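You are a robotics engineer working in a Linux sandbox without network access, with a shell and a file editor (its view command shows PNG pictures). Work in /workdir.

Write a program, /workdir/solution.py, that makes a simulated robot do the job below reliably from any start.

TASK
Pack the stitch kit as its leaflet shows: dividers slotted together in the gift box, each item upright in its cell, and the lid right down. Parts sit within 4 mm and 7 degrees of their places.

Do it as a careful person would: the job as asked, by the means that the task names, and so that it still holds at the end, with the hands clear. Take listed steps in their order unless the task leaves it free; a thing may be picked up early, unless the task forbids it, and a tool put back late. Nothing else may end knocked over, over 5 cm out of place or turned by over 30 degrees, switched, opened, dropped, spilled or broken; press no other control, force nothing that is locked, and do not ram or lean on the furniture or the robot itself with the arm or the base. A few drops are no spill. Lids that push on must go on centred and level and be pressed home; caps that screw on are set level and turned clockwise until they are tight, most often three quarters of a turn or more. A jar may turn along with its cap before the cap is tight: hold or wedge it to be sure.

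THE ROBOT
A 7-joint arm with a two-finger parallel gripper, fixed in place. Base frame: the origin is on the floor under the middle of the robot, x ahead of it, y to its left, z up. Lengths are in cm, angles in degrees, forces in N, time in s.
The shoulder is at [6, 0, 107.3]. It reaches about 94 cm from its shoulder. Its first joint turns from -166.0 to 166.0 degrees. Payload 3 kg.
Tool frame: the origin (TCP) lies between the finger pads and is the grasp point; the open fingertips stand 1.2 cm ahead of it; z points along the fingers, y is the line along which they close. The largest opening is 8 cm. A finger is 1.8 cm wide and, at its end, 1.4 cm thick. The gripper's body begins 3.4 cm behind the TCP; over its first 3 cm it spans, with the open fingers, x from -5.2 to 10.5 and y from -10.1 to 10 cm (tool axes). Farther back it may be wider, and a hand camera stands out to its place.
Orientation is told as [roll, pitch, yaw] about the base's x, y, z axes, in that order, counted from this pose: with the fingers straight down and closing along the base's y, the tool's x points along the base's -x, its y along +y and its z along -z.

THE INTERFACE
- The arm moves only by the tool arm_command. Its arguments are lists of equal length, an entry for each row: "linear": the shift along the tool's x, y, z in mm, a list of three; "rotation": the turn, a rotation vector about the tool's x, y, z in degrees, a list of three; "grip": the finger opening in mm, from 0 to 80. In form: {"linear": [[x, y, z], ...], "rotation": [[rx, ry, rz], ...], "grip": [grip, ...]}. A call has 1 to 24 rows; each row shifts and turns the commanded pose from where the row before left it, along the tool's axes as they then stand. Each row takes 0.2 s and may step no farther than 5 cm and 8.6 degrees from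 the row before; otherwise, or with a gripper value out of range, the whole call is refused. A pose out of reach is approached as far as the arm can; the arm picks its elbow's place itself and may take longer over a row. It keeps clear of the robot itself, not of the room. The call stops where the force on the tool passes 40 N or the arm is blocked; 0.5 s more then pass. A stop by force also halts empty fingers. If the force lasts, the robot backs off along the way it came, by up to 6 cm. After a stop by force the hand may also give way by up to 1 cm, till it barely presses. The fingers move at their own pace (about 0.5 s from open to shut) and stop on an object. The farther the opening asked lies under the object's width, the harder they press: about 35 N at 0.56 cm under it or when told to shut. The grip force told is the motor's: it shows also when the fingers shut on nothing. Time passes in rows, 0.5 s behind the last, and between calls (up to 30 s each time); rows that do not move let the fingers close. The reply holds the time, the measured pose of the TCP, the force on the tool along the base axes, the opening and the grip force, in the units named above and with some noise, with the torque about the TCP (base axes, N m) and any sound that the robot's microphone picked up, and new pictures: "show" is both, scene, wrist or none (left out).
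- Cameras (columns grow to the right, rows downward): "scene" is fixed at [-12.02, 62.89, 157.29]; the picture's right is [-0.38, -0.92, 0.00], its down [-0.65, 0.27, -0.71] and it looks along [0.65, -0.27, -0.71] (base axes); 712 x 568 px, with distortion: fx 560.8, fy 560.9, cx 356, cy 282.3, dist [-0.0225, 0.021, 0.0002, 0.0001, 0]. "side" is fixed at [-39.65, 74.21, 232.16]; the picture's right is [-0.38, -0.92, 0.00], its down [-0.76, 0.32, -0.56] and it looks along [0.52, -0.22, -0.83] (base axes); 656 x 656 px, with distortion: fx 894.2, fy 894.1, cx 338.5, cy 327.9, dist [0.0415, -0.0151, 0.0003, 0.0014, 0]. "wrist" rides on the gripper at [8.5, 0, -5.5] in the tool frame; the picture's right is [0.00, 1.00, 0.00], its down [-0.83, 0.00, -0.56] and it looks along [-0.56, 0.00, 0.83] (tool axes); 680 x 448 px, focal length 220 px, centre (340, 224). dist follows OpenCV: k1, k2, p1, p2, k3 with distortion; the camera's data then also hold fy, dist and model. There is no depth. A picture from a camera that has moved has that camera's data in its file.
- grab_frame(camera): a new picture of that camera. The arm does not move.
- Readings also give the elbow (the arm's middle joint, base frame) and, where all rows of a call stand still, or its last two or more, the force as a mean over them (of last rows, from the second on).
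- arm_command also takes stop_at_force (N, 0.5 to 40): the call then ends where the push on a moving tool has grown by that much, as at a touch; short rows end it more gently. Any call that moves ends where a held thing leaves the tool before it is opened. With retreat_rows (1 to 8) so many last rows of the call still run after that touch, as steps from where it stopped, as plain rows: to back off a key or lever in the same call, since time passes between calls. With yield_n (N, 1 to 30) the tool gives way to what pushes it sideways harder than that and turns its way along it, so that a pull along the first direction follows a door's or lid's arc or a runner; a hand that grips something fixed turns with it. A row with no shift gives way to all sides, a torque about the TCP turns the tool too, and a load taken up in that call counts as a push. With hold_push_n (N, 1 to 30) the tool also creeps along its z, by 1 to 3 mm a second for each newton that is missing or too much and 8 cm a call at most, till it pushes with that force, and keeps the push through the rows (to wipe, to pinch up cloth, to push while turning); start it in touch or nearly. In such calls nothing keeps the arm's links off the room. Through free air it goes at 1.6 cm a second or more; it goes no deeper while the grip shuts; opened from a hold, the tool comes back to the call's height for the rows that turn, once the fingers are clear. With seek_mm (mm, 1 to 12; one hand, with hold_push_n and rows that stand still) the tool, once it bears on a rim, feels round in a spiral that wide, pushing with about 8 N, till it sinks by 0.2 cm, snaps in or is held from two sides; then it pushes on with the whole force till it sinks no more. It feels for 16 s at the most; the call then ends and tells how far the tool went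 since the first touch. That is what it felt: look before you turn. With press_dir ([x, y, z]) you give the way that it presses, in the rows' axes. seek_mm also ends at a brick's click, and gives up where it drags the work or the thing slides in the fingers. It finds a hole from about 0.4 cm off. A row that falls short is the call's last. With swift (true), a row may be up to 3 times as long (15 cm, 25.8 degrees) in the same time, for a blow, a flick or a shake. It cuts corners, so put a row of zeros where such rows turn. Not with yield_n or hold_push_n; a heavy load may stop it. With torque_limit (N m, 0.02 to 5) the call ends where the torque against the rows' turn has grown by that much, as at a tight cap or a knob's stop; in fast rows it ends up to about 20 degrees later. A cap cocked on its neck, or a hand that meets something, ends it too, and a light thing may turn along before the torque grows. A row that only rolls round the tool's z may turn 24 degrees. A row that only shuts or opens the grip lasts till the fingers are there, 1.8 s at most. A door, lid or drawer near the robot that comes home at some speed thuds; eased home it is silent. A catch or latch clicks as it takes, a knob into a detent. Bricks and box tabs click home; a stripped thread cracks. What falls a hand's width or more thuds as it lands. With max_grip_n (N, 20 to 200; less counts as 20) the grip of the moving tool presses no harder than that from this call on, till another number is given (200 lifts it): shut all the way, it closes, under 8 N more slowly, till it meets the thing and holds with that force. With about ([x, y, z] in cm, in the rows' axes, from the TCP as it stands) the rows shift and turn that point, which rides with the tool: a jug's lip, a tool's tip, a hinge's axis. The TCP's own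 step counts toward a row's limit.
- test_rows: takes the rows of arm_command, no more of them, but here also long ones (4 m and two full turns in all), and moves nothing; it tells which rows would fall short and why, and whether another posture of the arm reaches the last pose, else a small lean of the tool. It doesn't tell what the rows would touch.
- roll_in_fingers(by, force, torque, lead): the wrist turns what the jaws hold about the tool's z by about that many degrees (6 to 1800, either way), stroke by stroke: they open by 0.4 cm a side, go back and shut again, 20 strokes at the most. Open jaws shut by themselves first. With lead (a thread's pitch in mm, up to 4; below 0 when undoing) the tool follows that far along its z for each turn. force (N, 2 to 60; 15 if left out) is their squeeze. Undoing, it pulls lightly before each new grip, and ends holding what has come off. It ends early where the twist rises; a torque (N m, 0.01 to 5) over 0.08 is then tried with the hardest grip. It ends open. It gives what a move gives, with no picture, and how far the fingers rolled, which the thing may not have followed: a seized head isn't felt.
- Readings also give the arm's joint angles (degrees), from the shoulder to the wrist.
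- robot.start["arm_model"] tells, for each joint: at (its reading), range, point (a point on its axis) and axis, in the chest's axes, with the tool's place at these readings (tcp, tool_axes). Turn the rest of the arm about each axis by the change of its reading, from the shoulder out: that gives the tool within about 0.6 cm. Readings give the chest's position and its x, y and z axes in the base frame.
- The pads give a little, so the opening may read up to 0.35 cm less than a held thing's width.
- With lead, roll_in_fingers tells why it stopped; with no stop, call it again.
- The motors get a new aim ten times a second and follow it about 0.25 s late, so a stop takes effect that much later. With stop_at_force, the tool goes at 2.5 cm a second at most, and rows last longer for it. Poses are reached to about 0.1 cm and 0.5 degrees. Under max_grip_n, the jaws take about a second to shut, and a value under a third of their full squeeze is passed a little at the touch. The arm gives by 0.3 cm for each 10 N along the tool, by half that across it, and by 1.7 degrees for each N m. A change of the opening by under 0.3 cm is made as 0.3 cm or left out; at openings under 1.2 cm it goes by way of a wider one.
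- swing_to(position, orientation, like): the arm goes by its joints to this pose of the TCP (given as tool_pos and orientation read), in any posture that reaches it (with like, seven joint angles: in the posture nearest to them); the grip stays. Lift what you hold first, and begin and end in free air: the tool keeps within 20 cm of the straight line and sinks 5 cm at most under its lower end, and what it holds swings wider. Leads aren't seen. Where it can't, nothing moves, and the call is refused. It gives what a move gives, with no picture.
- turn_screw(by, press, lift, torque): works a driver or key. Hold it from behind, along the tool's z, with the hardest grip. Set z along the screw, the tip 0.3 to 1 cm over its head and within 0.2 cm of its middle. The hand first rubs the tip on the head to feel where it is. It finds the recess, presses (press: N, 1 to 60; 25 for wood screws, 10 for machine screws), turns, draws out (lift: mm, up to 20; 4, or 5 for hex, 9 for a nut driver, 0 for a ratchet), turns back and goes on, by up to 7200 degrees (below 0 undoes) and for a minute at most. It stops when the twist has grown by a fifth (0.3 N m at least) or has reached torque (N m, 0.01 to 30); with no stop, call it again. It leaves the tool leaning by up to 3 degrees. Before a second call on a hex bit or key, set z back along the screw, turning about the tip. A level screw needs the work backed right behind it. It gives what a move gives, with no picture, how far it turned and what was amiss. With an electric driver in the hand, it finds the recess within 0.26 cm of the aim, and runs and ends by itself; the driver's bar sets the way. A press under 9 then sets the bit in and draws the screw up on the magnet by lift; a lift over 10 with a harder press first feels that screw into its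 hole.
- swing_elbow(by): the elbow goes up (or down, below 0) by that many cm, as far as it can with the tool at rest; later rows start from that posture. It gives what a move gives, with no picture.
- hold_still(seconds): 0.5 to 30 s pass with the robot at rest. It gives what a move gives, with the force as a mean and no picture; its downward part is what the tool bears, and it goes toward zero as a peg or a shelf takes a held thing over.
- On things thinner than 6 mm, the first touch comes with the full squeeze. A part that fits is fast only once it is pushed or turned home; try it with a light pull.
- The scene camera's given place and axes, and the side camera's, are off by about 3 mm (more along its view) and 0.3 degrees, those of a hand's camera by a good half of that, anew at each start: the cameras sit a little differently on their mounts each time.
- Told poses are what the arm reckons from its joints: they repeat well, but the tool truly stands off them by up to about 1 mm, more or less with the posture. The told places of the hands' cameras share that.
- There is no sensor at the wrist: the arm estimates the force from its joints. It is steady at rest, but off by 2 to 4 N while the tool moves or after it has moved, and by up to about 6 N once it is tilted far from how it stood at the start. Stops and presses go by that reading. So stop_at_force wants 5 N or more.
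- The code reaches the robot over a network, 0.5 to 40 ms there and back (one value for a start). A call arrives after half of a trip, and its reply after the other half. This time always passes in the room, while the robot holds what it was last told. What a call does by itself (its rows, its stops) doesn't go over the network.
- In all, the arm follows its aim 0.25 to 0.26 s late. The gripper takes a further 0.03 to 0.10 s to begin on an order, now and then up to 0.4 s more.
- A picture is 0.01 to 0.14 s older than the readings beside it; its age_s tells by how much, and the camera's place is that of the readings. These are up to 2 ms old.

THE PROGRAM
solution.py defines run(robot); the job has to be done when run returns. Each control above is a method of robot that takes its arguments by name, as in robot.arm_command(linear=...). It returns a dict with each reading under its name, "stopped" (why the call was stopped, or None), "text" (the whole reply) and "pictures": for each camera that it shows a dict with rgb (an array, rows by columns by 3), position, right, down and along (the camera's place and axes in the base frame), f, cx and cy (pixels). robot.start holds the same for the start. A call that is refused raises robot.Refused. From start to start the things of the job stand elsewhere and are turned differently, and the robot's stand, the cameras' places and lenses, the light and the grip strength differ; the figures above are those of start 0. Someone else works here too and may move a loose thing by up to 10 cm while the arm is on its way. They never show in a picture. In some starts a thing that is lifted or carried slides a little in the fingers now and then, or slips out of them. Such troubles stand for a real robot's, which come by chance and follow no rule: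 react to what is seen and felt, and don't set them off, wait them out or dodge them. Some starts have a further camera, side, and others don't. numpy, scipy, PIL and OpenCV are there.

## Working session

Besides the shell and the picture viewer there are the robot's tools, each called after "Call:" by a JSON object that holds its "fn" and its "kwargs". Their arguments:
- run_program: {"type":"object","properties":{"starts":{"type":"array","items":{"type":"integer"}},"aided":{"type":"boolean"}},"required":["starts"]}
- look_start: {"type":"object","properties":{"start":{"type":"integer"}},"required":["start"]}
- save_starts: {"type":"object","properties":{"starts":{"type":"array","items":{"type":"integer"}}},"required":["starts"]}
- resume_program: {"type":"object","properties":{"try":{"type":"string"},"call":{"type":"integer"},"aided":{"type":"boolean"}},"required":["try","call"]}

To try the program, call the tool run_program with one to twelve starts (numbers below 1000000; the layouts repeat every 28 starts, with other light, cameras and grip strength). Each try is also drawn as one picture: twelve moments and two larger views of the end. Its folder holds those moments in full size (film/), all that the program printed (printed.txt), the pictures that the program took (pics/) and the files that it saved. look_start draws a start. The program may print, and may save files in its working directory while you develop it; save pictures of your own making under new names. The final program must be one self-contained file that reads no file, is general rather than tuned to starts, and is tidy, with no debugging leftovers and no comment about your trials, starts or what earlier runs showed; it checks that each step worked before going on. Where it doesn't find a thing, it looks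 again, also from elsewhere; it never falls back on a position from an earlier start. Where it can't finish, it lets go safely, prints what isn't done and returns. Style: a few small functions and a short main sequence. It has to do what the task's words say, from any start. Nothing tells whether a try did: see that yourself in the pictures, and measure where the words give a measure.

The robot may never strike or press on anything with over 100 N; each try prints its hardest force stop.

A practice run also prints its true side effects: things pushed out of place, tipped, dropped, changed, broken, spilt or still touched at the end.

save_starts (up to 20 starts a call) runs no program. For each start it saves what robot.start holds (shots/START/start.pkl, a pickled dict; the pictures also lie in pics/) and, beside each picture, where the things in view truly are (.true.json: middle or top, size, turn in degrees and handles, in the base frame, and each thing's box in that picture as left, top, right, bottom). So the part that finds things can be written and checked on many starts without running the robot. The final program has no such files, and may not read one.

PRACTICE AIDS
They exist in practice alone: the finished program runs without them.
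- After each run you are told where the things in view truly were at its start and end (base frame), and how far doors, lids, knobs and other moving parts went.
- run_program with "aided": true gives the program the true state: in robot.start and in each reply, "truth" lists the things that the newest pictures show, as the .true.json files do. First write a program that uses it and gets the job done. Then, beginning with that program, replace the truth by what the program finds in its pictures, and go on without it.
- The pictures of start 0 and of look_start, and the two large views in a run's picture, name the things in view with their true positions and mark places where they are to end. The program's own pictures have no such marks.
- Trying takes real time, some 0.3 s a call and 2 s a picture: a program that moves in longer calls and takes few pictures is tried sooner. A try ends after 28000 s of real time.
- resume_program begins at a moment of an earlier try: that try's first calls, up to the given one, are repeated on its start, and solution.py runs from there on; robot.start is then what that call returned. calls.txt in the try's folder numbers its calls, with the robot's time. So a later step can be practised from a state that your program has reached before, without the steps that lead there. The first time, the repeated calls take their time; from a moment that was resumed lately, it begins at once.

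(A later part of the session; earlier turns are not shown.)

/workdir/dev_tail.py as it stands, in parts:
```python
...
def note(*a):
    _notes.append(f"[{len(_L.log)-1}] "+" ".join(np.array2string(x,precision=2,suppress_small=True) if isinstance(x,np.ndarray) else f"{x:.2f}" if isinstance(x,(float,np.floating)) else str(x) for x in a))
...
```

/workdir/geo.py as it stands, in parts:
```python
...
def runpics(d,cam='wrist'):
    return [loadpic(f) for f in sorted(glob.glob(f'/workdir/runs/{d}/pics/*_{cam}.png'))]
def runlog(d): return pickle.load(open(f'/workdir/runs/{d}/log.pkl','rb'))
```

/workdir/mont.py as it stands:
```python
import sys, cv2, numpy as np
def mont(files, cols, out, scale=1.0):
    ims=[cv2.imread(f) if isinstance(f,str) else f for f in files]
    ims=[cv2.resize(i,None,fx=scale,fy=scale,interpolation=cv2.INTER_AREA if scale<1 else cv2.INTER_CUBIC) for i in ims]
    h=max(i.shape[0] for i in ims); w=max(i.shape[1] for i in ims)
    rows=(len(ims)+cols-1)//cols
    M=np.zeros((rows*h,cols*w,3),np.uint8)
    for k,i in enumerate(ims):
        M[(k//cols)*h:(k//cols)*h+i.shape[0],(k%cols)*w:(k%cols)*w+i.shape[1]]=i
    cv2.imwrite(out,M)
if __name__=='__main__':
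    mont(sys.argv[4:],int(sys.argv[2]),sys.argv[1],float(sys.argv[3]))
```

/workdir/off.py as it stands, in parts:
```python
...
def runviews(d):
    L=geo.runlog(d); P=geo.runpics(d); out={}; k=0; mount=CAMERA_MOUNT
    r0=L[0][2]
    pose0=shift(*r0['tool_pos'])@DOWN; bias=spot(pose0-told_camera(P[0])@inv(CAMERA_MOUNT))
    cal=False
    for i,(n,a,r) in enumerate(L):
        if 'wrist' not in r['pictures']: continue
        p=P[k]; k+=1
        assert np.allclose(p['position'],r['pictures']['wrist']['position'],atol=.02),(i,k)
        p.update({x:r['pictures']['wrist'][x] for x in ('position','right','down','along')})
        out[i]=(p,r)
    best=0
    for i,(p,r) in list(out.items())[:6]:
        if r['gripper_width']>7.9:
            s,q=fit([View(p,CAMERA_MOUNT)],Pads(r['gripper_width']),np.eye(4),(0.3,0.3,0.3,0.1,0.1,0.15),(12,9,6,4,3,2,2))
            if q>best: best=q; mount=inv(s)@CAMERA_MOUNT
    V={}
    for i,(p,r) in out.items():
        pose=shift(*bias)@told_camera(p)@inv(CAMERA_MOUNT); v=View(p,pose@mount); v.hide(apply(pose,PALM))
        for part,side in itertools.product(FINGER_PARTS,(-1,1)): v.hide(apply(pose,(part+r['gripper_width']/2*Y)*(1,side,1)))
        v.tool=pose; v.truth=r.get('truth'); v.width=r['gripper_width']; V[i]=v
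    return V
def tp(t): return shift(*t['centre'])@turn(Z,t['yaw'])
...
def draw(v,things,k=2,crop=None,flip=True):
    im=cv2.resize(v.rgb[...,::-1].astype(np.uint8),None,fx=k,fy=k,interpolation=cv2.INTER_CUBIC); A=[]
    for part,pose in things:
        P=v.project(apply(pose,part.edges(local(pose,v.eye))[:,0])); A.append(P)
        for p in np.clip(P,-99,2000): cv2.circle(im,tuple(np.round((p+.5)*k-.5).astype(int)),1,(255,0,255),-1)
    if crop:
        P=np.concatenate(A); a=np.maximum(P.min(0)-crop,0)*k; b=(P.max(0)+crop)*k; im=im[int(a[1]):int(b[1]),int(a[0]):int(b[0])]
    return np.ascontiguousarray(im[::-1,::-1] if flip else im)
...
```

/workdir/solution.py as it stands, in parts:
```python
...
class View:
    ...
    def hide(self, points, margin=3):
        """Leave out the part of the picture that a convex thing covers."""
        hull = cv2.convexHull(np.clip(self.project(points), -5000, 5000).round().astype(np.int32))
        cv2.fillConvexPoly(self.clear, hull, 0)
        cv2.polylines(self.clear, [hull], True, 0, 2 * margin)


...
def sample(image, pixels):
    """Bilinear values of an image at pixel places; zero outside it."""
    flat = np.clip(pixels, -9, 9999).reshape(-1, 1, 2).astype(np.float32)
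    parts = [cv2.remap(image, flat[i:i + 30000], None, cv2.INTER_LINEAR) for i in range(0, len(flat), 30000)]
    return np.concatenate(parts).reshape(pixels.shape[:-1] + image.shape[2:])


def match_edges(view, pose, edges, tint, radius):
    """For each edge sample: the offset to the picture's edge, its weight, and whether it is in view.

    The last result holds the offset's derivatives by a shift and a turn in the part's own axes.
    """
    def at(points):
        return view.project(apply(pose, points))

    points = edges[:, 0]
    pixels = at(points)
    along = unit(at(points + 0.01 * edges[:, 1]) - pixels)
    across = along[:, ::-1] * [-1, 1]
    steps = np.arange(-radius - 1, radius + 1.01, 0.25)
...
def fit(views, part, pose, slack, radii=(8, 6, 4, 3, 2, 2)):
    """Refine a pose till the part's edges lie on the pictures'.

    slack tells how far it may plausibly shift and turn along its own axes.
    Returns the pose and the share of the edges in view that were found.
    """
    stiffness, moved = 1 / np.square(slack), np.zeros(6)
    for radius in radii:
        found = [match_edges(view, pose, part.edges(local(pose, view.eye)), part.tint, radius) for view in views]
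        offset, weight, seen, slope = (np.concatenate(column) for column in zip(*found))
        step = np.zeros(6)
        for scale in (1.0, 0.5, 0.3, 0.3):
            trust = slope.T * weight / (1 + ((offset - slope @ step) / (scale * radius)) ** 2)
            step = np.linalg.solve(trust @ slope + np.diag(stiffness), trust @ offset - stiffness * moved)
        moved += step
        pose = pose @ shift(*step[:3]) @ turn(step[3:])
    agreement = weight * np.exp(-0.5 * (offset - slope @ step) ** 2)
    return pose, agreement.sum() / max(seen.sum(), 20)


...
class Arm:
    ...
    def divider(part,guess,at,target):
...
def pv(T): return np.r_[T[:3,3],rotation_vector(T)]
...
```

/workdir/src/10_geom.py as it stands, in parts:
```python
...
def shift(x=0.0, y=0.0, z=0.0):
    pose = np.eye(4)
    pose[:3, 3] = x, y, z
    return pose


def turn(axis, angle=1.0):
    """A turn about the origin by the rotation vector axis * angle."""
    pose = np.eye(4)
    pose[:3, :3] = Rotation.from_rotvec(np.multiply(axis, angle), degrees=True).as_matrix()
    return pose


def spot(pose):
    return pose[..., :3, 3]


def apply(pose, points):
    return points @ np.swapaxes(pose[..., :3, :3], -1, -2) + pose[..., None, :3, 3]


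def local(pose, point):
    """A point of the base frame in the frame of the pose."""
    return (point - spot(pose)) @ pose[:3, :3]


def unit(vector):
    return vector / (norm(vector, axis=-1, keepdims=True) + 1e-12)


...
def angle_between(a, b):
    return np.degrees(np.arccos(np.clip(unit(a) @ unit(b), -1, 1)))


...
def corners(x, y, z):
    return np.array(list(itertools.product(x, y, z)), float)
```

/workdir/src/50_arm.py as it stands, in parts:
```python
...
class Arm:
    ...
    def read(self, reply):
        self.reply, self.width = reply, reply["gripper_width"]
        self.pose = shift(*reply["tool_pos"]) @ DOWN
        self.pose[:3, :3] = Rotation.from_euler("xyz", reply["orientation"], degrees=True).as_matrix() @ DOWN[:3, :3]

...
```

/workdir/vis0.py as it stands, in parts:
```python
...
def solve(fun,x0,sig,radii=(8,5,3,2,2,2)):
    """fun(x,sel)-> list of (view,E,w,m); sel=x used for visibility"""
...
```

View /workdir/v/a.png

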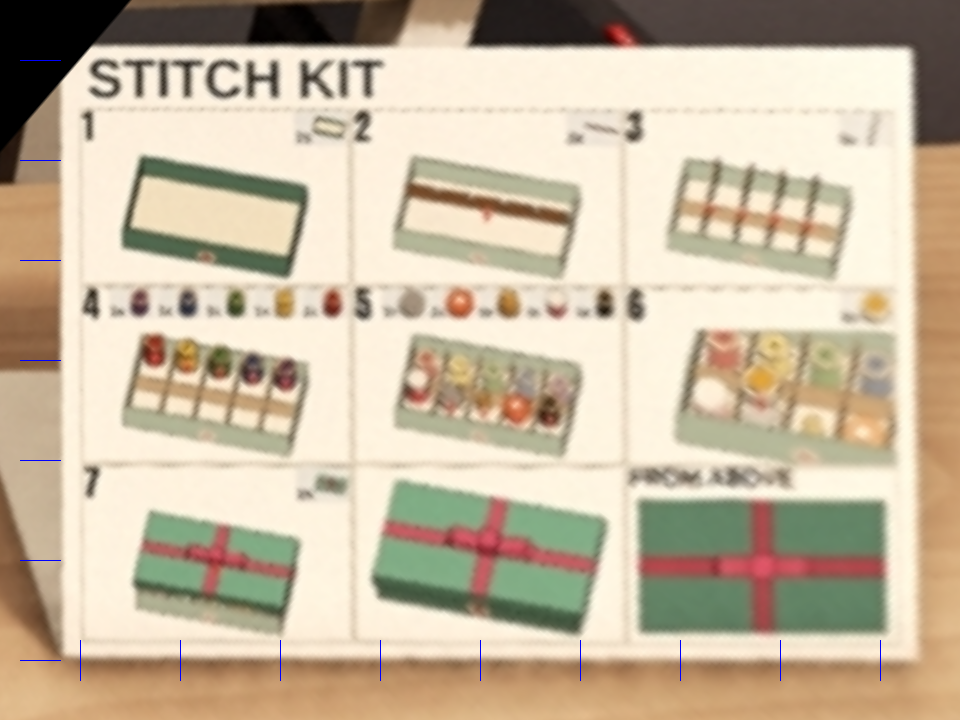

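```bash
cd /workdir && mkdir -p old && cp -r src old/src1 && cat >> src/10_geom.py <<'EOF'


def span(low, high, spacing):
    return np.linspace(low, high, int(np.ceil((high - low) / spacing)) + 1)


def tilt_of(pose):
    return angle_between(pose[:3, 2], Z)


def placed(points, turns):
    """Each of the turns at each of the points."""
    poses = np.tile(turns, (len(points), 1, 1, 1))
    poses[..., :3, 3] += points[:, None]
    return poses.reshape(-1, 4, 4)


def solid_distance(points, half):
    """Signed distance to a block with three half sizes, or to a cylinder with radius and half height."""
    if len(half) == 2:
        points = np.stack([norm(points[..., :2], axis=-1), points[..., 2]], axis=-1)
    beyond = np.abs(points) - half
    return norm(np.maximum(beyond, 0), axis=-1) + np.minimum(beyond.max(-1), 0)
EOF
cat > src/20_parts.py <<'EOF'


# ---------------------------------------------------------------- the parts and their shapes

GREENER, REDDER = np.array([-1.0, 1.0, 0.0]), np.array([1.0, 0.0, -1.0])
SIDES = [(k, side * (X, Y)[k], (Y, X)[k]) for k in (0, 1) for side in (-1, 1)]


def line(start, end, outward=(0, 0, 0), spacing=0.4):
    """Samples of an edge: rows of point, direction and the side on which the part's tint ends, if it does."""
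    start, end = np.array(start, float), np.array(end, float)
    count = max(3, int(norm(end - start) / spacing))
    points = start + np.outer((np.arange(count) + 0.5) / count, end - start)
    return np.stack(np.broadcast_arrays(points, unit(end - start), outward), axis=1)


def side_of(half, k, out, along, outward=(0, 0, 0), spacing=0.4):
    """The edge along one of the SIDES of a rectangle."""
    middle, run = half[k] * out, half[1 - k] * along
    return line(middle - run, middle + run, outward, spacing)


def patch(points, normal=Z):
    """Samples of a surface: rows of point and normal."""
    return np.stack(np.broadcast_arrays(points, normal), axis=1)


def border(half, height, spacing, facing=0):
    """Surface samples round a rectangle that face up (0), outward (1) or inward (-1)."""
    return np.concatenate([patch(side_of(half, k, out, along, spacing=spacing)[:, 0] + height * Z,
                                 facing * out if facing else Z) for k, out, along in SIDES])


class Part:
    """A thing at a pose. skin maps colours to surface samples; solids are pairs of offset and half sizes."""
    name, pose, skin, solids, tint = "", None, {}, [], GREENER

    def distance(self, points):
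        return np.min([solid_distance(local(self.pose @ offset, points), half) for offset, half in self.solids], axis=0)

    def hull(self):
        """Points round the part, in its own frame."""
        return np.concatenate([apply(offset, corners(*np.outer(half, (-1, 1)))) for offset, half in self.solids])


class Pads(Part):
    """The black finger pads in the tool frame; the wrist camera is calibrated on them."""

    def __init__(self, opening):
        self.half = opening / 2

    def edges(self, _eye):
        back, front, top, tip = -0.82, 0.89, -0.54, 0.94
        runs = [((back, 0.25, top), (back, 0.8, top)), ((front, 0.3, tip), (front, 0.75, tip)),
                ((-0.65, 0.79, top), (0.65, 0.79, top)), ((front, 0.915, -0.4), (front, 0.905, 0.8))]
        return np.concatenate([line(*((np.array(run) + self.half * Y) * (1, s, 1)), spacing=0.1)
                               for run in runs for s in (-1, 1)])


class Mat(Part):
    """The work mat, with the origin in the middle of its top, and the table under it."""
    name, half, thickness = "mat", np.array([40.0, 16.85]), 1.2
    skin = {"not wood": border(half - 1.2, 0, 3), "wood": border(half + 1.5, -thickness, 3)}
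    solids = [(shift(z=-5), (*half, 5)), (shift(z=-5 - thickness), (200, 200, 5))]

    def edges(self, _eye):
        return np.concatenate([side_of(self.half, k, out, along, out, 2) for k, out, along in SIDES])

    def inset(self, points):
        """How far inside its edge the points lie."""
        return (self.half - np.abs(local(self.pose, points)[..., :2])).min(-1)

    def ground(self, points):
        return self.pose[2, 3] - self.thickness * (self.inset(points) < 0)


class Leaflet(Part):
    """Origin in the middle of its foot; it leans back towards y."""
    name, lean = "leaflet", turn(X, -29)
    pictures = corners((-16, -14, -11, -4, -2, 2, 4, 8.5, 11, 16, 19), [0], (3.3, 6.6))
    margins = np.vstack([corners(span(-20, 20, 4), [0], [0.5]), corners((-20.5, -19, -7.5, 20.7), [0], (2, 5, 8))])
    skin = {"teal": patch(apply(lean, pictures), -lean[:3, 1]), "white": patch(apply(lean, margins), -lean[:3, 1]),
            "wood": patch(corners(span(-20, 20, 4), [-0.8], [0]))}
    solids = [(lean @ shift(0, 4, 12), (22, 4.7, 19.5))]


class Box(Part):
    """Origin in the middle of the rim; x runs along it and y away from the wall with the sticker."""
    name, outer, inner, height, depth = "gift box", (10.9, 5.65), (10.6, 5.35), 4.6, 4.2
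    skin = {"teal": np.vstack([border(outer, -0.7, 2, 1), border(outer, -3.5, 2, 1), border(inner, -0.7, 2, -1)]),
            "not teal": np.vstack([patch(corners(span(-7, 7, 2), (-2, 0, 2), [-3])), border((12, 6.8), -0.5, 3)])}
    solids = [(shift(0, 0, -4.4), (*outer, 0.2)),
              (shift(-10.75, 0, -2.3), (0.15, 5.65, 2.3)), (shift(10.75, 0, -2.3), (0.15, 5.65, 2.3)),
              (shift(0, -5.5, -2.3), (10.9, 0.15, 2.3)), (shift(0, 5.5, -2.3), (10.9, 0.15, 2.3))]

    def edges(self, eye):
        edges = []
        for k, out, along in SIDES:
            if eye @ out > self.outer[k] + 1:
                edges += [side_of(half, k, out, along, spacing=0.6) for half in (self.inner, self.outer)]
            elif eye @ out > self.inner[k] + 0.15:
                edges.append(side_of(self.inner, k, out, along, Z - out))
            else:
                edges.append(side_of(self.outer, k, out, along, Z + out))
        return np.concatenate(edges)


class Lid(Part):
    """Origin in the middle of its top, under the knot of the bow."""
    name, outer, height, thickness, seat = "lid", (11.35, 6.1), 1.9, 2.16, shift(z=0.28)
    skin = {"teal": patch(corners((-10.5, -7, -2.5, 2.5, 7, 10.5), (-5.3, -2.8, 2.8, 5.3), [0])),
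            "pink": patch(np.vstack([corners((-10.5, -8, 8, 10.5), [0], [0]), corners([0], (-5.3, -4, 4, 5.3), [0])]))}
    solids = [(shift(z=-0.95), (*outer, 0.95)), (shift(z=0.85), (4.5, 1.1, 0.85))]

    def edges(self, eye):
        edges = []
        for k, out, along in SIDES:
            if eye @ out < self.outer[k]:
                edges.append(side_of(self.outer, k, out, along, out + Z))
            end = self.outer[k] * out
            edges += [line(0.5 * end + 0.8 * side, end + 0.8 * side, -side, 0.25) for side in (-along, along)]
        return np.concatenate(edges)


class Divider(Part):
    """Origin in its middle, x along it; slots are open at the top (mouth 1) or the bottom (-1)."""
    tint, half_height, thickness = REDDER, 1.5, 0.3

    def __init__(self, name, half_length, slots, mouth, seat):
        self.name, self.half_length, self.seat = name, half_length, shift(z=1.5 - Box.depth) @ seat
        notch = [(-0.35, 1.5), (-0.19, 1.2), (-0.19, 0), (0.19, 0), (0.19, 1.2), (0.35, 1.5)]
        slotted = [(-half_length, 1.3), (0.15 - half_length, 1.5), *((s + x, z) for s in slots for x, z in notch),
                   (half_length - 0.15, 1.5), (half_length, 1.3)]
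        self.outline = np.insert(mouth * np.array([*slotted, (half_length, -1.5), (-half_length, -1.5)]), 1, 0, axis=1)
        self.solids = [(np.eye(4), (half_length, 0.15, 1.5))]
        along, beyond = span(0.3 - half_length, half_length - 0.3, 1.2), half_length + np.array([0.5, 1.0])
        self.skin = {"brown": np.vstack([patch(corners(along, [0.15 * s], (-0.3, 1.1)), s * Y) for s in (-1, 1)]
                                        + [patch(corners(along, [0], [1.5]), 0.3 * Z)]),
                     "not brown": patch(corners([*beyond, *-beyond], [0], (0, 1.5)))}

    def edges(self, eye):
        starts, ends = self.outline, np.roll(self.outline, -1, 0)
        normals = unit(np.cross(ends - starts, Y))
        facing = ((eye - starts) * normals).sum(1) > 0
        edges = []
        for i, (start, end) in enumerate(zip(starts, ends)):
            edges += [line(start + s * 0.15 * Y, end + s * 0.15 * Y, normals[i] + s * Y)
                      for s in (-1, 1) if (s * eye[1] > 0.15) != facing[i]]
            if facing[i] != facing[i - 1]:
                edges.append(line(start - 0.1 * Y, start + 0.1 * Y, normals[i] + normals[i - 1]))
        return np.concatenate(edges)


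class Stand(Part):
    """The blocks between which a divider stands at first; it has the pose of that divider."""
    name = "stand"

    def __init__(self, divider):
        self.pose = divider.pose
        self.solids = [(shift(side * (divider.half_length - 1.65), 0, -1), (0.95, 1.15, 0.5)) for side in (-1, 1)]


class Item(Part):
    """A round item about its z axis: a profile of (radius, height) from top to bottom, and its bands' colours."""

    def __init__(self, name, profile, colours, cell, raised=0.0):
        self.name, self.profile, self.colours = name, np.array(profile, float), colours
        self.radius, self.half_height = self.profile.max(0)
        self.thickness, self.solids = 2 * self.radius, [(np.eye(4), (self.radius, self.half_height))]
        self.seat = shift(4.3 * cell[0], 2.75 * cell[1], self.half_height + raised - Box.depth)
        self.normals = unit(np.diff(self.profile, axis=0)[:, ::-1] * (-1, 1))
        bands = {}
        for upper, lower, normal, colour in zip(self.profile, self.profile[1:], self.normals, colours):
            count = int(norm(lower - upper) / 0.9 + 0.7)
            for share in (np.arange(count) + 0.5) / max(count, 1):
                radius, height = upper + share * (lower - upper)
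                points, radial = self.ring(radius, height, int(4 + 6 * radius))
                bands.setdefault(colour, []).append(patch(points, normal[0] * radial + normal[1] * Z))
        self.skin = {colour: np.concatenate(rings) for colour, rings in bands.items()}

    @staticmethod
    def ring(radius, height, count):
        angles = np.arange(count) * 2 * np.pi / count
        radial = np.transpose([np.cos(angles), np.sin(angles), 0 * angles])
        return radius * radial + height * Z, radial

    def hull(self):
        return np.concatenate([self.ring(self.radius, side * self.half_height, 12)[0] for side in (-1, 1)])

    def resting(self, tilt):
        """The pose in which it touches the ground at the origin's height when tilted about y."""
        lean = turn(Y, tilt)
        return shift(z=-apply(lean, self.hull())[:, 2].min()) @ lean

    def edges(self, eye):
        edges = []
        for i in range(1, len(self.colours)):
            points, radial = self.ring(*self.profile[i], int(8 + 20 * self.profile[i, 0]))
            above, below = (((eye - points) * (r * radial + z * Z)).sum(1) > 0 for r, z in self.normals[i - 1:i + 1])
            shown = above | below if self.colours[i - 1] != self.colours[i] else above != below
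            edges.append(np.stack([points, np.cross(Z, radial), 0 * points], axis=1)[shown])
        for upper, lower, (r, z) in zip(self.profile, self.profile[1:], self.normals):
            cosine = (r * upper[0] + z * (upper[1] - eye[2])) / (r * norm(eye[:2]) + 1e-9)
            if abs(cosine) < 1 and upper[1] - lower[1] > 0.4:
                for side in (-1, 1):
                    angle = np.arctan2(eye[1], eye[0]) + side * np.arccos(cosine)
                    radial = np.array([np.cos(angle), np.sin(angle), 0])
                    edges.append(line(*(r * radial + z * Z for r, z in (upper, lower)), spacing=0.25))
        return np.concatenate(edges)


def spool(colour, cell):
    top, end = [(0, 1.9), (0.28, 1.9), (0.95, 1.9), (1.4, 1.9), (1.38, 1.62)], ["hole", colour, "cream", "cream"]
    return Item(colour + " spool", top + [(r, -z) for r, z in top[::-1]], end + [colour] + end[::-1], cell)


def kit_dividers():
    return [Divider("long divider", 10.5, (-6.45, -2.15, 2.15, 6.45), 1, np.eye(4)),
            *(Divider("short divider", 5.25, [0], -1, shift(x) @ turn(Z, 90)) for x in (-2.15, 2.15, -6.45, 6.45))]


def kit_items():
    """The items in the leaflet's order. A cell is (column, row): the row by the sticker is -1, the other 1."""
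    tin = [(1.65, 0.83), (1.65, -0.85), (0, -0.85)]
    return [*(spool(colour, (2 - i, 1)) for i, colour in enumerate(("purple", "blue", "green", "yellow", "red"))),
            Item("pin tin", [(0, 0.85), *tin], ["steel"] * 3, (-1, -1)),
            Item("tape measure", [(0, 0.85), (0.71, 0.85), (1.72, 0.82), (1.72, -0.82), (0, -0.85)],
                 ["white", "orange", "orange", "orange"], (1, -1)),
            Item("thimble", [(0, 1.1), (0.5, 1.1), (0.78, 0.6), (0.92, -1.1), (0, -1.1)], ["brass"] * 4, (0, -1)),
            Item("bead pot", [(0, 1.85), (1.5, 1.85), (1.5, 1.0), (1.45, -1.85), (0, -1.85)],
                 ["white", "white", "pink", "pink"], (-2, -1)),
            spool("black", (2, -1)),
            Item("white tin", [(0, 0.85), (1.17, 0.85), *tin], ["yellow", "white", "white", "white"], (-1, -1), 1.7)]
EOF
cat > src/30_view.py <<'EOF'


# ---------------------------------------------------------------- pictures: colours and edges

# hue, its tolerance, least and most saturation, least and most brightness
COLOURS = {"red": (0, 5, 0.65, 1, 0.15, 1), "orange": (24, 10, 0.6, 1, 0.4, 1), "brown": (32, 8, 0.5, 1, 0.15, 1),
           "wood": (26, 12, 0.16, 0.45, 0.4, 1), "brass": (40, 12, 0.5, 1, 0.15, 1),
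           "yellow": (50, 12, 0.45, 1, 0.45, 1), "green": (116, 16, 0.35, 1, 0.12, 1),
           "teal": (168, 32, 0.14, 0.55, 0.12, 1), "blue": (223, 10, 0.45, 1, 0.12, 1),
           "purple": (278, 20, 0.33, 1, 0.12, 1), "pink": (338, 13, 0.3, 0.72, 0.25, 1),
           "black": (0, 180, 0, 1, 0, 0.25), "white": (0, 180, 0, 0.15, 0.75, 1), "cream": (0, 180, 0, 0.4, 0.65, 1),
           "steel": (0, 180, 0, 0.3, 0.1, 1)}


class View:
    """One picture, with the place of its camera and the pixels that are not hidden."""

    def __init__(self, picture, camera=None, gains=1.0):
        self.rgb = np.asarray(picture["rgb"], np.float32)
        self.camera = told_camera(picture) if camera is None else camera
        self.eye = spot(self.camera)
        self.focal = np.array([picture["f"], picture.get("fy", picture["f"])])
        self.centre = np.array([picture["cx"], picture["cy"]]) - 0.5
        self.radial = picture.get("dist", (0, 0))[:2]
        self.clear = np.zeros(self.rgb.shape[:2], np.float32)
        self.clear[2:-2, 2:-2] = 1
        self.balance(gains)

    def project(self, points):
        ahead = local(self.camera, points)
        flat = ahead[..., :2] / np.maximum(ahead[..., 2:], 0.01)
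        if any(self.radial):
            square = np.minimum((flat ** 2).sum(-1, keepdims=True), 1)
            flat = flat * (1 + square * (self.radial[0] + square * self.radial[1]))
        return flat * self.focal + self.centre

    def hide(self, points, margin=3):
        """Leave out the part of the picture that a convex thing covers."""
        points = points[local(self.camera, points)[:, 2] > 0.1]
        if len(points):
            hull = cv2.convexHull(np.clip(self.project(points), -5000, 5000).round().astype(np.int32))
            cv2.fillConvexPoly(self.clear, hull, 0)
            cv2.polylines(self.clear, [hull], True, 0, 2 * margin)

    def balance(self, gains):
        balanced = np.minimum(cv2.GaussianBlur(self.rgb, (3, 3), 0.6) * np.float32(gains) / 255, 1)
        self.hsv, self.maps = cv2.split(cv2.cvtColor(balanced, cv2.COLOR_RGB2HSV)), {}

    def grey_gains(self, points):
        """The gains for red, green and blue that make most of these points grey."""
        pixels = self.project(points)
        typical = np.median(sample(self.rgb, pixels[sample(self.clear, pixels) > 0.99]), axis=0)
        return np.clip(typical.max() / typical, 1, 1.5)

    def colour(self, name):
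        """For each pixel, how well it has a colour, from 0 to 1."""
        if name.startswith("not "):
            return 1 - self.colour(name[4:])
        if name not in self.maps:
            (hue, saturation, value), (middle, tolerance, *limits) = self.hsv, COLOURS[name]
            misses = [(np.abs((hue - middle + 180) % 360 - 180) - tolerance) / 80,
                      limits[0] - saturation, saturation - limits[1], limits[2] - value, value - limits[3]]
            self.maps[name] = np.clip(1 - 10 * np.max(misses, axis=0), 0, 1)
            if name == "steel":
                around = cv2.medianBlur(np.uint8(255 * value), 101) / np.float32(255)
                self.maps[name] *= np.clip(0.3 + 4 * np.abs(value - around), 0, 1)
        return self.maps[name]


def told_camera(picture):
    camera = shift(*picture["position"])
    axes = np.transpose([picture["right"], picture["down"], picture["along"]])
    camera[:3, :3] = Rotation.from_matrix(axes).as_matrix()
    return camera


def sample(image, pixels):
    """Bilinear values of an image at pixel places; zero outside it."""
    flat = np.clip(pixels, -9, 9999).reshape(-1, 1, 2).astype(np.float32)
    parts = [cv2.remap(image, flat[i:i + 30000], None, cv2.INTER_LINEAR) for i in range(0, len(flat), 30000)]
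    return np.concatenate(parts).reshape(pixels.shape[:-1] + image.shape[2:])


def coloured(views, colour, points, most):
    """Those of the points that show a colour best."""
    shown = sum(sample(view.colour(colour) * view.clear, view.project(points)) for view in views)
    best = np.argsort(-shown)[:most]
    return points[best[shown[best] > 0.5]]


def likeness(views, part, poses):
    """How well the pictures' colours bear out each of the poses, from 0 to 1."""
    shares = []
    for colour, skin in part.skin.items():
        points, normals = apply(poses, skin[:, 0]), skin[:, 1] @ np.swapaxes(poses[:, :3, :3], 1, 2)
        weight = 0.05 * len(skin)
        match = 0.25 * weight
        for view in views:
            pixels = view.project(points)
            seen = np.maximum((unit(view.eye - points) * normals).sum(-1), 0) * sample(view.clear, pixels)
            weight, match = weight + seen.sum(1), match + (seen * sample(view.colour(colour), pixels)).sum(1)
        shares.append(match / weight)
    return np.prod(shares, axis=0) ** (1 / len(shares))


def climb(views, part, pose, slack):
    """The pose of the best likeness nearby; slack is as for fit."""
    random = np.random.default_rng(0)
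    for scale in (1, 0.7, 0.5, 0.3, 0.2):
        steps = np.vstack([np.zeros(6), random.normal(size=(60, 6)) * slack * scale])
        moves = np.tile(np.eye(4), (len(steps), 1, 1))
        moves[:, :3, 3], moves[:, :3, :3] = steps[:, :3], Rotation.from_rotvec(steps[:, 3:], degrees=True).as_matrix()
        pose = pose @ moves[np.argmax(likeness(views, part, pose @ moves))]
    return pose


def match_edges(view, pose, edges, tint, radius):
    """For each edge sample: the offset to the picture's edge, its weight, and whether it is in view.

    The last result holds the offset's derivatives by a shift and a turn in the part's own axes.
    """
    def at(points):
        return view.project(apply(pose, points))

    points = edges[:, 0]
    pixels = at(points)
    along = unit(at(points + 0.01 * edges[:, 1]) - pixels)
    across = along[:, ::-1] * [-1, 1]
    steps = np.arange(-radius - 1, radius + 1.01, 0.25)
    ray = pixels[:, None] + steps[:, None] * across[:, None]
    profile = sum(sample(view.rgb, ray + k * along[:, None]) for k in (-1, 0, 1)) / 3
    rise, steps = profile[:, 8:] - profile[:, :-8], steps[4:-4]
    side = np.sign(((at(points + 0.01 * edges[:, 2]) - pixels) * across).sum(1))[:, None]
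    strength = np.where(side == 0, norm(rise, axis=2), np.maximum(-side * (rise @ tint), 0))
    inner = strength[:, 1:-1]
    peaks = np.where((inner >= strength[:, :-2]) & (inner >= strength[:, 2:]), inner, 0)
    best = np.argmax(np.sqrt(peaks) * np.exp(-0.5 * (steps[1:-1] / radius) ** 2), axis=1)
    peak = peaks[np.arange(len(best)), best]
    crest = np.maximum(strength - 0.7 * peak[:, None], 0) * (np.abs(steps - steps[best + 1, None]) < 1.6)
    offset = crest @ steps / (crest.sum(1) + 1e-9)
    seen = sample(view.clear, pixels) > 0.99
    slope = np.transpose([((at(points + 0.001 * axis) - pixels) * across).sum(1) / 0.001 for axis in np.eye(3)])
    weight = np.minimum(peak / np.where(side[:, 0] == 0, 28, 16), 1) ** 2 * seen
    return offset, weight, seen, np.hstack([slope, np.radians(np.cross(points, slope))])


def fit(views, part, pose, slack, radii=(6, 4, 3, 2, 2)):
    """Refine a pose till the part's edges lie on the pictures'.

    slack tells how far it may plausibly shift and turn along its own axes.
    Returns the share of the edges in view that were found, and the pose.
    """
    stiffness, moved = 1 / (np.square(slack) + 1e-6), np.zeros(6)
    for radius in radii:
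        found = [match_edges(view, pose, part.edges(local(pose, view.eye)), part.tint, radius) for view in views]
        offset, weight, seen, slope = (np.concatenate(column) for column in zip(*found))
        step = np.zeros(6)
        for scale in (1.0, 0.5, 0.3, 0.3):
            trust = slope.T * weight / (1 + ((offset - slope @ step) / (scale * radius)) ** 2)
            step = np.linalg.solve(trust @ slope + np.diag(stiffness), trust @ offset - stiffness * moved)
        moved += step
        pose = pose @ shift(*step[:3]) @ turn(step[3:])
    agreement = weight * np.exp(-0.5 * (offset - slope @ step) ** 2)
    return agreement.sum() / max(seen.sum(), 20), pose


def best(results):
    """The best of some pairs of score and pose."""
    return max(results, key=lambda result: result[0], default=(0.0, None))


def refit(views, part, pose, slack):
    """Fit from the pose and from beside it. The score is the edges' share times the likeness."""
    nudges = [np.zeros(3)] + [0.3 * side * axis for axis, free in zip((X, Y), slack) if free > 0.2 for side in (-1, 1)]
    fits = [fit(views, part, pose @ shift(*nudge), slack) for nudge in nudges]
    return best((share * likeness(views, part, found[None])[0], found) for share, found in fits)


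def search(views, part, poses, slack, tries=2):
    """The best score and pose that can be reached from some rough poses."""
    results = []
    scores = likeness(views, part, poses) if len(poses) else np.zeros(1)
    while len(results) < tries and scores.max() > 0.2:
        pose = poses[scores.argmax()]
        scores[norm(spot(poses) - spot(pose), axis=1) < 1.5] = 0
        results.append(refit(views, part, climb(views, part, pose, slack), slack))
    return best(results)
EOF
cat > src/40_bench.py <<'EOF'


# ---------------------------------------------------------------- where the things are

SHOULDER = np.array([6.0, 0.0, 107.3])
FOUND = 0.3                               # the least score of a thing that counts as seen
ON_GROUND = np.array([0.5, 0.5, 0.03, 0, 0, 2.5])
UPRIGHT = np.array([0.4, 0.4, 0.05, 0, 0, 0])
ASKEW = np.array([0.4, 0.4, 0.4, 8, 8, 0])


class Unfinished(Exception):
    """The job cannot go on."""


def yaws(step, stop=180):
    return np.array([turn(Z, yaw) for yaw in range(0, stop, step)])


class Bench:
    """The things on the table, as last seen."""

    def __init__(self):
        self.box, self.lid, self.mat, self.leaflet = Box(), Lid(), Mat(), Leaflet()
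        self.dividers, self.items = kit_dividers(), kit_items()
        self.stands, self.packed = {}, []

    def things(self):
        things = [self.mat, self.leaflet, self.box, self.lid, *self.dividers, *self.stands.values(), *self.items]
        return [thing for thing in things if thing.pose is not None]

    def clearance(self, points, but=None):
        """The distance of each point from the nearest thing."""
        return np.min([thing.distance(points) for thing in self.things() if thing is not but], axis=0)

    def seat(self, part):
        return self.box.pose @ part.seat

    def move_box(self, pose):
        """Take the box, and what is packed in it, to stand at a new pose."""
        if self.box.pose is not None and pose[:3, 0] @ self.box.pose[:3, 0] < 0:
            pose = pose @ turn(Z, 180)
        for part in self.packed:
            part.pose = pose @ inv(self.box.pose) @ part.pose
        self.box.pose = pose

    def grid(self, height, spacing, margin=0):
        """Points over the mat, and a margin round it, at a height above the ground."""
        points = apply(self.mat.pose, corners(*(span(-h - margin, h + margin, spacing) for h in Mat.half), [0]))
        points[:, 2] = self.mat.ground(points) + height
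        return points

    def spot_box(self, views):
        """Search all that the arm can reach for the box, at any height that a table may have."""
        points = corners(span(-40, 100, 1.5), span(-100, 100, 1.5), span(70, 88, 3))
        points = points[norm(points - SHOULDER, axis=1) < 95]
        near_teal = coloured(views, "teal", points, 6000)
        poses = placed(near_teal[::4], yaws(15))
        rough = [search(views, self.box, poses[np.abs(poses[:, 2, 3] - z) < 1], (1, 1, 1.5, 0, 0, 5), 1)
                 for z in span(70, 88, 3)]
        score, pose = best(rough)
        if score > FOUND / 2:
            self.box.pose = pose if pose[:3, 1] @ (spot(pose) - SHOULDER) > 0 else pose @ turn(Z, 180)
        return score

    def find_furniture(self, views):
        """Find the mat under the box, and the leaflet behind it."""
        slants = np.array([turn(Z, yaw) for yaw in range(-30, 31, 6)])
        ground = self.box.pose @ shift(z=-Box.height)
        poses = ground @ placed(corners(span(-12, 12, 2), span(-12, 12, 1.5), [0]), slants[3:-3])
        score, self.mat.pose = search(views, self.mat, poses, (1, 1, 0, 0, 0, 1.5))
        if score < FOUND / 2:
            raise Unfinished("the mat cannot be seen")
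        poses = self.mat.pose @ placed(corners(span(-30, 30, 1.5), span(17, 38, 1), [-Mat.thickness]), slants)
        pose = poses[likeness(views, self.leaflet, poses).argmax()]
        self.leaflet.pose = climb(views, self.leaflet, pose, (1, 0.7, 0, 0, 0, 3))

    def rough_poses(self, views, part):
        """The ways in which a part may rest, each as poses where its colour shows, and their slack."""
        if part is self.box:
            return [(placed(self.grid(Box.height, 1.3, -3), self.box.pose[None] @ shift(z=0) * np.r_[1, 1, 1, 0] @ np.array([turn(Z, a) for a in (-15, 0, 15)]) + np.diag([0, 0, 0, 1])), ON_GROUND)]
        if part is self.lid:
            return [(placed(coloured(views, "pink", self.grid(Lid.height, 1), 150), yaws(10)), ON_GROUND)]
        if isinstance(part, Divider):
            return [(placed(coloured(views, "brown", self.grid(2.4, 0.6), 500) - 0.9 * Z, yaws(6)), ON_GROUND)]
        colour = max(part.skin, key=lambda name: (name not in ("white", "cream"), len(part.skin[name])))
        ways = []
        for tilt in (0, 90, 28):
            rest = part.resting(tilt)
            points = coloured(views, colour, self.grid(rest[2, 3] + 0.5, 0.5, 9), 250) - (rest[2, 3] + 0.5) * Z
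            if tilt == 28:
                points = points[np.abs(self.mat.inset(points) + 0.5) < 1.5]
                points[:, 2] = self.mat.pose[2, 3] - Mat.thickness
            ways.append((placed(points[::3], yaws(30, 360) @ rest), ASKEW) if tilt else (placed(points, rest[None]), UPRIGHT))
        return ways

    def find(self, views, part):
        """Search the pictures for a part; returns the score and the pose."""
        results = [search(views, part, poses, slack, 5 if "steel" in part.skin else 2)
                   for poses, slack in self.rough_poses(views, part)]
        return best((score * (0.88 if i else 1), pose) for i, (score, pose) in enumerate(results))
EOF
cat src/10_geom.py src/20_parts.py src/30_view.py src/40_bench.py > solution.py; sed -n '/^DOWN/,$p' src/50_arm.py >> solution.py
cat > t6.py <<'EOF'
from off import *
import json,time
for s in range(28):
    st=geo.start(s); T=json.load(open(f'shots/{s}/pics/000_scene.true.json')); T=T if isinstance(T,list) else T['things']
    t0=time.time(); b=Bench(); views=[View(p) for c,p in st['pictures'].items() if c=='scene']
    sc=b.spot_box(views); tb=tp(T[0])@shift(z=2.3)
    print(s,round(sc,2),pv(inv(tb)@b.box.pose)[[0,1,2,5]] if b.box.pose is not None else None,round(time.time()-t0,1))
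EOF
echo 'def pv(T): return np.r_[T[:3,3],rotation_vector(T)]' >> off.py; python3 t6.py
```

```text
0 0.35 [ 27.38   5.87  -8.91 -89.96] 0.7
1 0.35 [29.34  3.14  2.19  0.17] 0.7
2 0.37 [27.61  4.33  1.96  0.32] 0.7
3 0.44 [20.09  4.05  5.02  0.12] 0.6
4 0.3 [18.94  0.87 -3.61 -0.35] 0.7
5 0.71 [ 0.38 -0.15  0.07 -0.1 ] 0.7
6 0.71 [ 0.32  0.61 -0.28 -0.37] 0.7
7 0.28 [  2.42  -3.67  -3.92 -89.6 ] 0.7
8 0.31 [ 20.59   2.94  -3.38 -91.43] 0.7
9 0.64 [ 0.09  0.5  -2.16  0.69] 0.6
10 0.39 [28.74  4.67  4.4  -0.2 ] 0.7
11 0.38 [21.95  4.46  3.    0.21] 0.6
12 0.63 [-0.53 -0.58  0.66  0.55] 0.7
13 0.53 [-1.53  0.16  0.47  0.52] 0.7
14 0.41 [27.83  4.08  3.38  0.07] 0.7
15 0.39 [ 25.87   3.49  -8.24 -92.04] 0.8
16 0.31 [15.3  -7.48  7.1   0.22] 0.7
17 0.37 [25.3   3.51 -0.25  0.59] 0.6
18 0.6 [ 0.04  0.61 -1.44 -0.23] 0.9
19 0.58 [ 1.24  1.29 -2.57  0.09] 0.9
20 0.69 [-0.48  0.04  0.21  0.  ] 0.9
21 0.38 [31.27  3.39 -9.68 -0.67] 0.8
22 0.54 [-0.68 -1.08  1.52  0.63] 0.8
23 0.58 [ 0.51  0.2  -1.79  0.19] 0.8
24 0.2 [ 26.51  -1.66   7.97 -91.35] 0.8
25 0.04 None 0.3
26 0.64 [ 0.21  0.63 -1.8   0.33] 0.8
27 0.7 [ 1.26 -0.45  1.52 -0.25] 0.8
```

```bash
cd /workdir && python3 - <<'EOF'
import re
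s=open('src/40_bench.py').read()
a=s.index('    def spot_box'); b=s.index('    def find_furniture')
s=s[:a]+'''    def spot_box(self, views, around, reach, heights):
        """Search round a point for the box, before the height of the table is known."""
        across = span(-reach, reach, 2.5)
        points = around + corners(across, across, heights)
        points = points[(norm(points - SHOULDER, axis=1) < 95) & (points[:, 0] > -20)]
        score, pose = search(views, self.box, placed(points, yaws(15)), (1, 1, 1, 0, 0, 5), 4)
        if score > FOUND:
            self.box.pose = pose if pose[:3, 1] @ (spot(pose) - SHOULDER) > 0 else pose @ turn(Z, 180)
        return score > FOUND

'''+s[b:]
s=re.sub(r"return \[\(placed\(self.grid\(Box.height.*","return [(placed(self.grid(Box.height, 2, -2), yaws(15)), 2 * ON_GROUND)]",s)
open('src/40_bench.py','w').write(s)
EOF
cat > mk.sh <<'EOF'
#!/bin/bash
cd /workdir; cat src/*.py > final.py; if [ "$1" = final ]; then sed -e '/^ *note(.*)$/d' final.py > solution.py; else cat final.py dev_tail.py > solution.py; fi
EOF
chmod +x mk.sh; sed -i '/^SHOULDER/d' src/50_arm.py; cat src/*.py > solution.py
sed -i 's/sc=b.spot_box(views)/sc=b.spot_box(views,np.array([0,0,80.]),100,[0])/' t6.py; python3 t6.py
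```

```text
Traceback (most recent call last):
  File "/workdir/t6.py", line 7, in <module>
    print(s,round(sc,2),pv(inv(tb)@b.box.pose)[[0,1,2,5]] if b.box.pose is not None else None,round(time.time()-t0,1))
            ~~~~~^^^^^^
TypeError: type numpy.bool doesn't define __round__ method
```

```bash
cd /workdir && sed -i 's/round(sc,2)/sc/' t6.py; python3 t6.py | paste - - 
```

```text
0 True [-0.36 -0.56  0.39 -0.19] 1.9	1 True [ 0.44 -0.35  0.1   0.35] 1.5
2 True [-0.06  0.03  0.06 -0.15] 1.9	3 True [-0.58  0.05 -0.16  0.21] 1.8
4 True [ 0.14 -0.1   0.45 -0.04] 1.8	5 True [ 0.26  0.01 -0.08 -0.09] 2.1
6 True [ 0.4   0.59 -0.21 -0.36] 2.0	7 True [ 0.11 -0.48 -0.32  0.22] 2.0
8 True [-0.17  0.52 -0.34  0.09] 2.0	9 True [ 0.06  0.48 -2.12  0.59] 2.1
10 True [ 0.16  0.52  0.69 -0.12] 2.1	11 True [-0.24  0.53  0.33  0.22] 2.1
12 True [-0.32 -0.45  0.48  0.47] 1.8	13 True [-0.38  1.18 -0.84  0.34] 1.6
14 True [-0.63 -0.24  0.39  0.12] 1.4	15 True [-0.78  0.15 -0.46  0.16] 1.7
16 True [ 0.28 -0.47 -0.11  0.27] 1.6	17 True [ 0.41 -0.34 -0.79 -0.05] 1.6
18 True [-0.16  0.44 -1.22 -0.2 ] 1.6	19 True [ 0.01  0.25 -1.26  0.07] 1.7
20 True [-0.23 -0.09  0.43  0.02] 1.6	21 True [-0.2  -0.12 -0.17  0.13] 1.7
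22 True [ 0.73  0.35 -0.14  0.51] 1.9	23 True [-0.46 -0.42 -0.99  0.09] 1.8
24 True [-0.33  0.39  0.22 -0.28] 1.7	25 False None 1.8
26 True [ 0.61 -0.19 -1.12  0.42] 1.8	27 True [ 0.41 -0.18  0.76 -0.21] 1.8
```

```bash
cd /workdir && cat > t7.py <<'EOF'
from off import *
st=geo.start(25); v=View(st['pictures']['scene']); print(list(st['pictures']))
mont([v.rgb[...,::-1].astype(np.uint8),cv2.cvtColor(np.uint8(255*v.colour('teal')),cv2.COLOR_GRAY2BGR)],2,'v/a.png',.8)
import json
T=json.load(open(f'shots/25/pics/000_scene.true.json')); T=T if isinstance(T,list) else T['things']; tb=tp(T[0])@shift(z=2.3)
P=v.project(apply(tb,Box.skin['teal'][:,0])); print([np.percentile(sample(c,P),[20,50,80]) for c in v.hsv])
EOF
python3 t7.py
```

```text
['scene', 'wrist', 'side']
[array([ 37.47,  76.18, 121.64]), array([0.18, 0.2 , 0.24]), array([0.49, 0.64, 0.73])]
```

View /workdir/v/a.png

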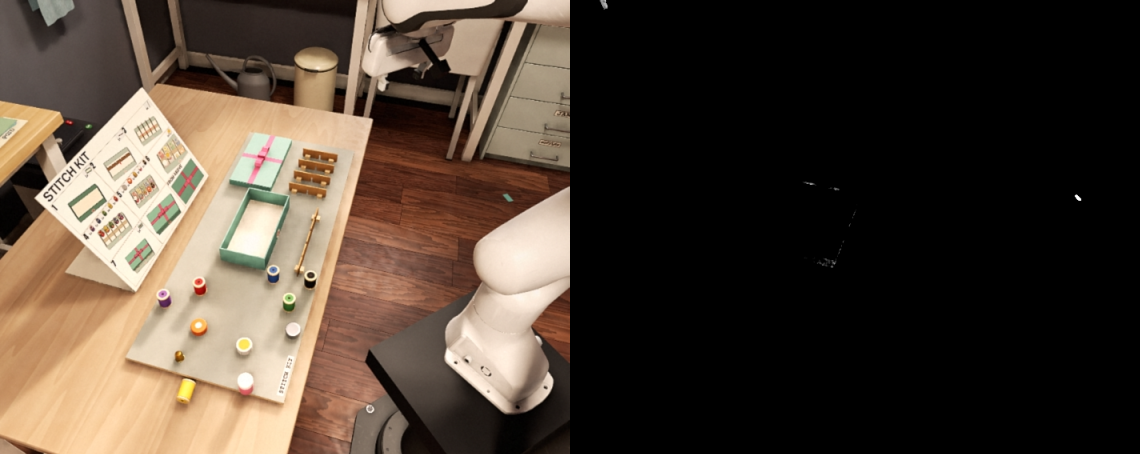

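```bash
cd /workdir && python3 - <<'EOF'
s=open('src/30_view.py').read()
s=s.replace("def __init__(self, picture, camera=None, gains=1.0):","def __init__(self, picture, camera=None, gains=None):")
s=s.replace("        self.balance(gains)\n","        self.balance(grey_gains(self.palest()) if gains is None else gains)\n")
a=s.index('    def grey_gains'); b=s.index('    def colour(')
s=s[:a]+'''    def palest(self):
        """The colours of the palest pixels that are not overexposed."""
        colours = self.rgb[self.rgb.max(2) < 250]
        return colours[colours.min(1) >= np.percentile(colours.min(1), 90)]

    def colours_at(self, points):
        pixels = self.project(points)
        return sample(self.rgb, pixels)[sample(self.clear, pixels) > 0.99]

'''+s[b:]
s=s.replace('''def told_camera''','''def grey_gains(colours):
    """The gains for red, green and blue that make most of these colours grey."""
    typical = np.median(colours, axis=0)
    return np.clip(typical.max() / typical, 1, 1.5)


def told_camera''')
open('src/30_view.py','w').write(s)
s=open('src/40_bench.py').read()
s+='''
    def update(self, part, pose):
        if part is self.box:
            self.move_box(pose)
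        part.pose = part.pose if part is self.box else pose

    def survey(self, views, parts):
        """Search for the parts one by one; each part that is known hides its own pixels from the later ones."""
        def explain(part):
            for view in views:
                view.hide(apply(part.pose, part.hull()), 1)

        for part in (self.leaflet, self.lid, *self.dividers, *self.items):
            if part not in parts and part.pose is not None:
                explain(part)
        for part in parts:
            score, pose = self.find(views, part)
            note("found", part.name, score)
            if score > FOUND:
                self.update(part, pose)
                if part is not self.box:
                    explain(part)
            elif part is not self.box:
                part.pose = None
'''
open('src/40_bench.py','w').write(s)
EOF
cat src/*.py > solution.py; python3 t6.py | awk '$2!="True"'; cat > t8.py <<'EOF'
from off import *
import time,sys
NAME={'pin tin':'pin tin','tape measure':'tape','bead pot':'pot'}
scores={}
def note(*a): scores[a[1]]=a[2]
S.note=note
ims=[]
for d in sys.argv[1:]:
    V=runviews(d); T=geo.runlog(d)[0][2]['truth']; views=[V[k] for k in list(V)[1:4]]
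    t0=time.time(); b=Bench(); tb=tp(T[0])@shift(z=2.3)
    sc=View(geo.runpics(d,'scene')[0]); b.spot_box([sc],np.array([0,0,80.]),100,[0])
    b.spot_box(views,spot(b.box.pose),5,(-3,0,3))
    ring=apply(b.box.pose,corners(span(-25,25,2),span(-14,10,2),[-4.6])); ring=ring[b.box.distance(ring)>3]
    g=grey_gains(np.concatenate([v.colours_at(ring) for v in views]))
    for v in views: v.balance(g)
    b.find_furniture(views)
    print(d,'box',pv(inv(tb)@b.box.pose)[[0,1,2,5]],'mat',pv(inv(tb)@b.mat.pose)[[0,1,2,5]],'leaf',pv(inv(tb)@b.leaflet.pose)[[0,1,5]],g,round(time.time()-t0,1))
    b.survey(views,[b.lid,*b.dividers,*b.items])
    print('  lid',round(scores['lid'],2),pv(inv(tb)@b.lid.pose)[[0,1,5]],'div',[round(scores[k],2) for k in('long divider','short divider')],[None if p.pose is None else tuple(local(tb,spot(p.pose))[:2].round(1).tolist()) for p in b.dividers],round(time.time()-t0,1))
    out=[]
    for p in b.items:
        t=[x for x in T if all(w in x['name'] for w in p.name.split())]
        if p.pose is None: out.append(f"{p.name} MISSING {scores[p.name]:.2f}"); continue
        out.append(f"{p.name.split()[0]} {scores[p.name]:.2f} e{norm(spot(p.pose)-t[0]['centre']) if t else -1:.1f} t{tilt_of(p.pose):.0f}/{t[0]['tilt'] if t else ''}")
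    print('  ','; '.join(out))
    ims.append(draw(views[0],[(p,p.pose) for p in [b.mat,b.box,b.lid,*b.dividers,*b.items] if p.pose is not None],1))
mont(ims,2,'v/a.png')
EOF
python3 t8.py 006_start1 006_start5 006_start8 006_start18 006_start26 006_start27
```

```text
Traceback (most recent call last):
  File "/workdir/t8.py", line 9, in <module>
    V=runviews(d); T=geo.runlog(d)[0][2]['truth']; views=[V[k] for k in list(V)[1:4]]
  File "/workdir/off.py", line 21, in runviews
    if q>best: best=q; mount=inv(s)@CAMERA_MOUNT
       ^^^^^^
ValueError: The truth value of an array with more than one element is ambiguous. Use a.any() or a.all()
```

```bash
cd /workdir && sed -i 's/s,q=fit(\[View/q,s=fit([View/; s/    best=0/    bq=0/; s/if q>best: best=q;/if q>bq: bq=q;/' off.py && python3 t8.py 006_start1 006_start5 006_start8 006_start18 006_start26 006_start27
```

```text
006_start1 box [ 0.14 -0.06  0.01  0.03] mat [ 0.14 -1.71 -4.59 -0.06] leaf [-3.31 23.95 -0.74] [1.   1.06 1.26] 3.8Traceback (most recent call last):
  File "/workdir/t8.py", line 18, in <module>
    b.survey(views,[b.lid,*b.dividers,*b.items])
    ~~~~~~~~^^^^^^^^^^^^^^^^^^^^^^^^^^^^^^^^^^^^
  File "/workdir/solution.py", line 634, in survey
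    score, pose = self.find(views, part)
                  ~~~~~~~~~^^^^^^^^^^^^^
  File "/workdir/solution.py", line 615, in find
    results = [search(views, part, poses, slack, 5 if "steel" in part.skin else 2)
               ~~~~~~^^^^^^^^^^^^^^^^^^^^^^^^^^^^^^^^^^^^^^^^^^^^^^^^^^^^^^^^^^^^^
  File "/workdir/solution.py", line 514, in search
    scores = likeness(views, part, poses) if len(poses) else np.zeros(1)
             ~~~~~~~~^^^^^^^^^^^^^^^^^^^^
  File "/workdir/solution.py", line 433, in likeness
    weight, match = weight + seen.sum(1), match + (seen * sample(view.colour(colour), pixels)).sum(1)
                                                                 ~~~~~~~~~~~^^^^^^^^
  File "/workdir/solution.py", line 386, in colour
    (hue, saturation, value), (middle, tolerance, *limits) = self.hsv, COLOURS[name]
                                                                       ~~~~~~~^^^^^^
KeyError: 'hole'
```

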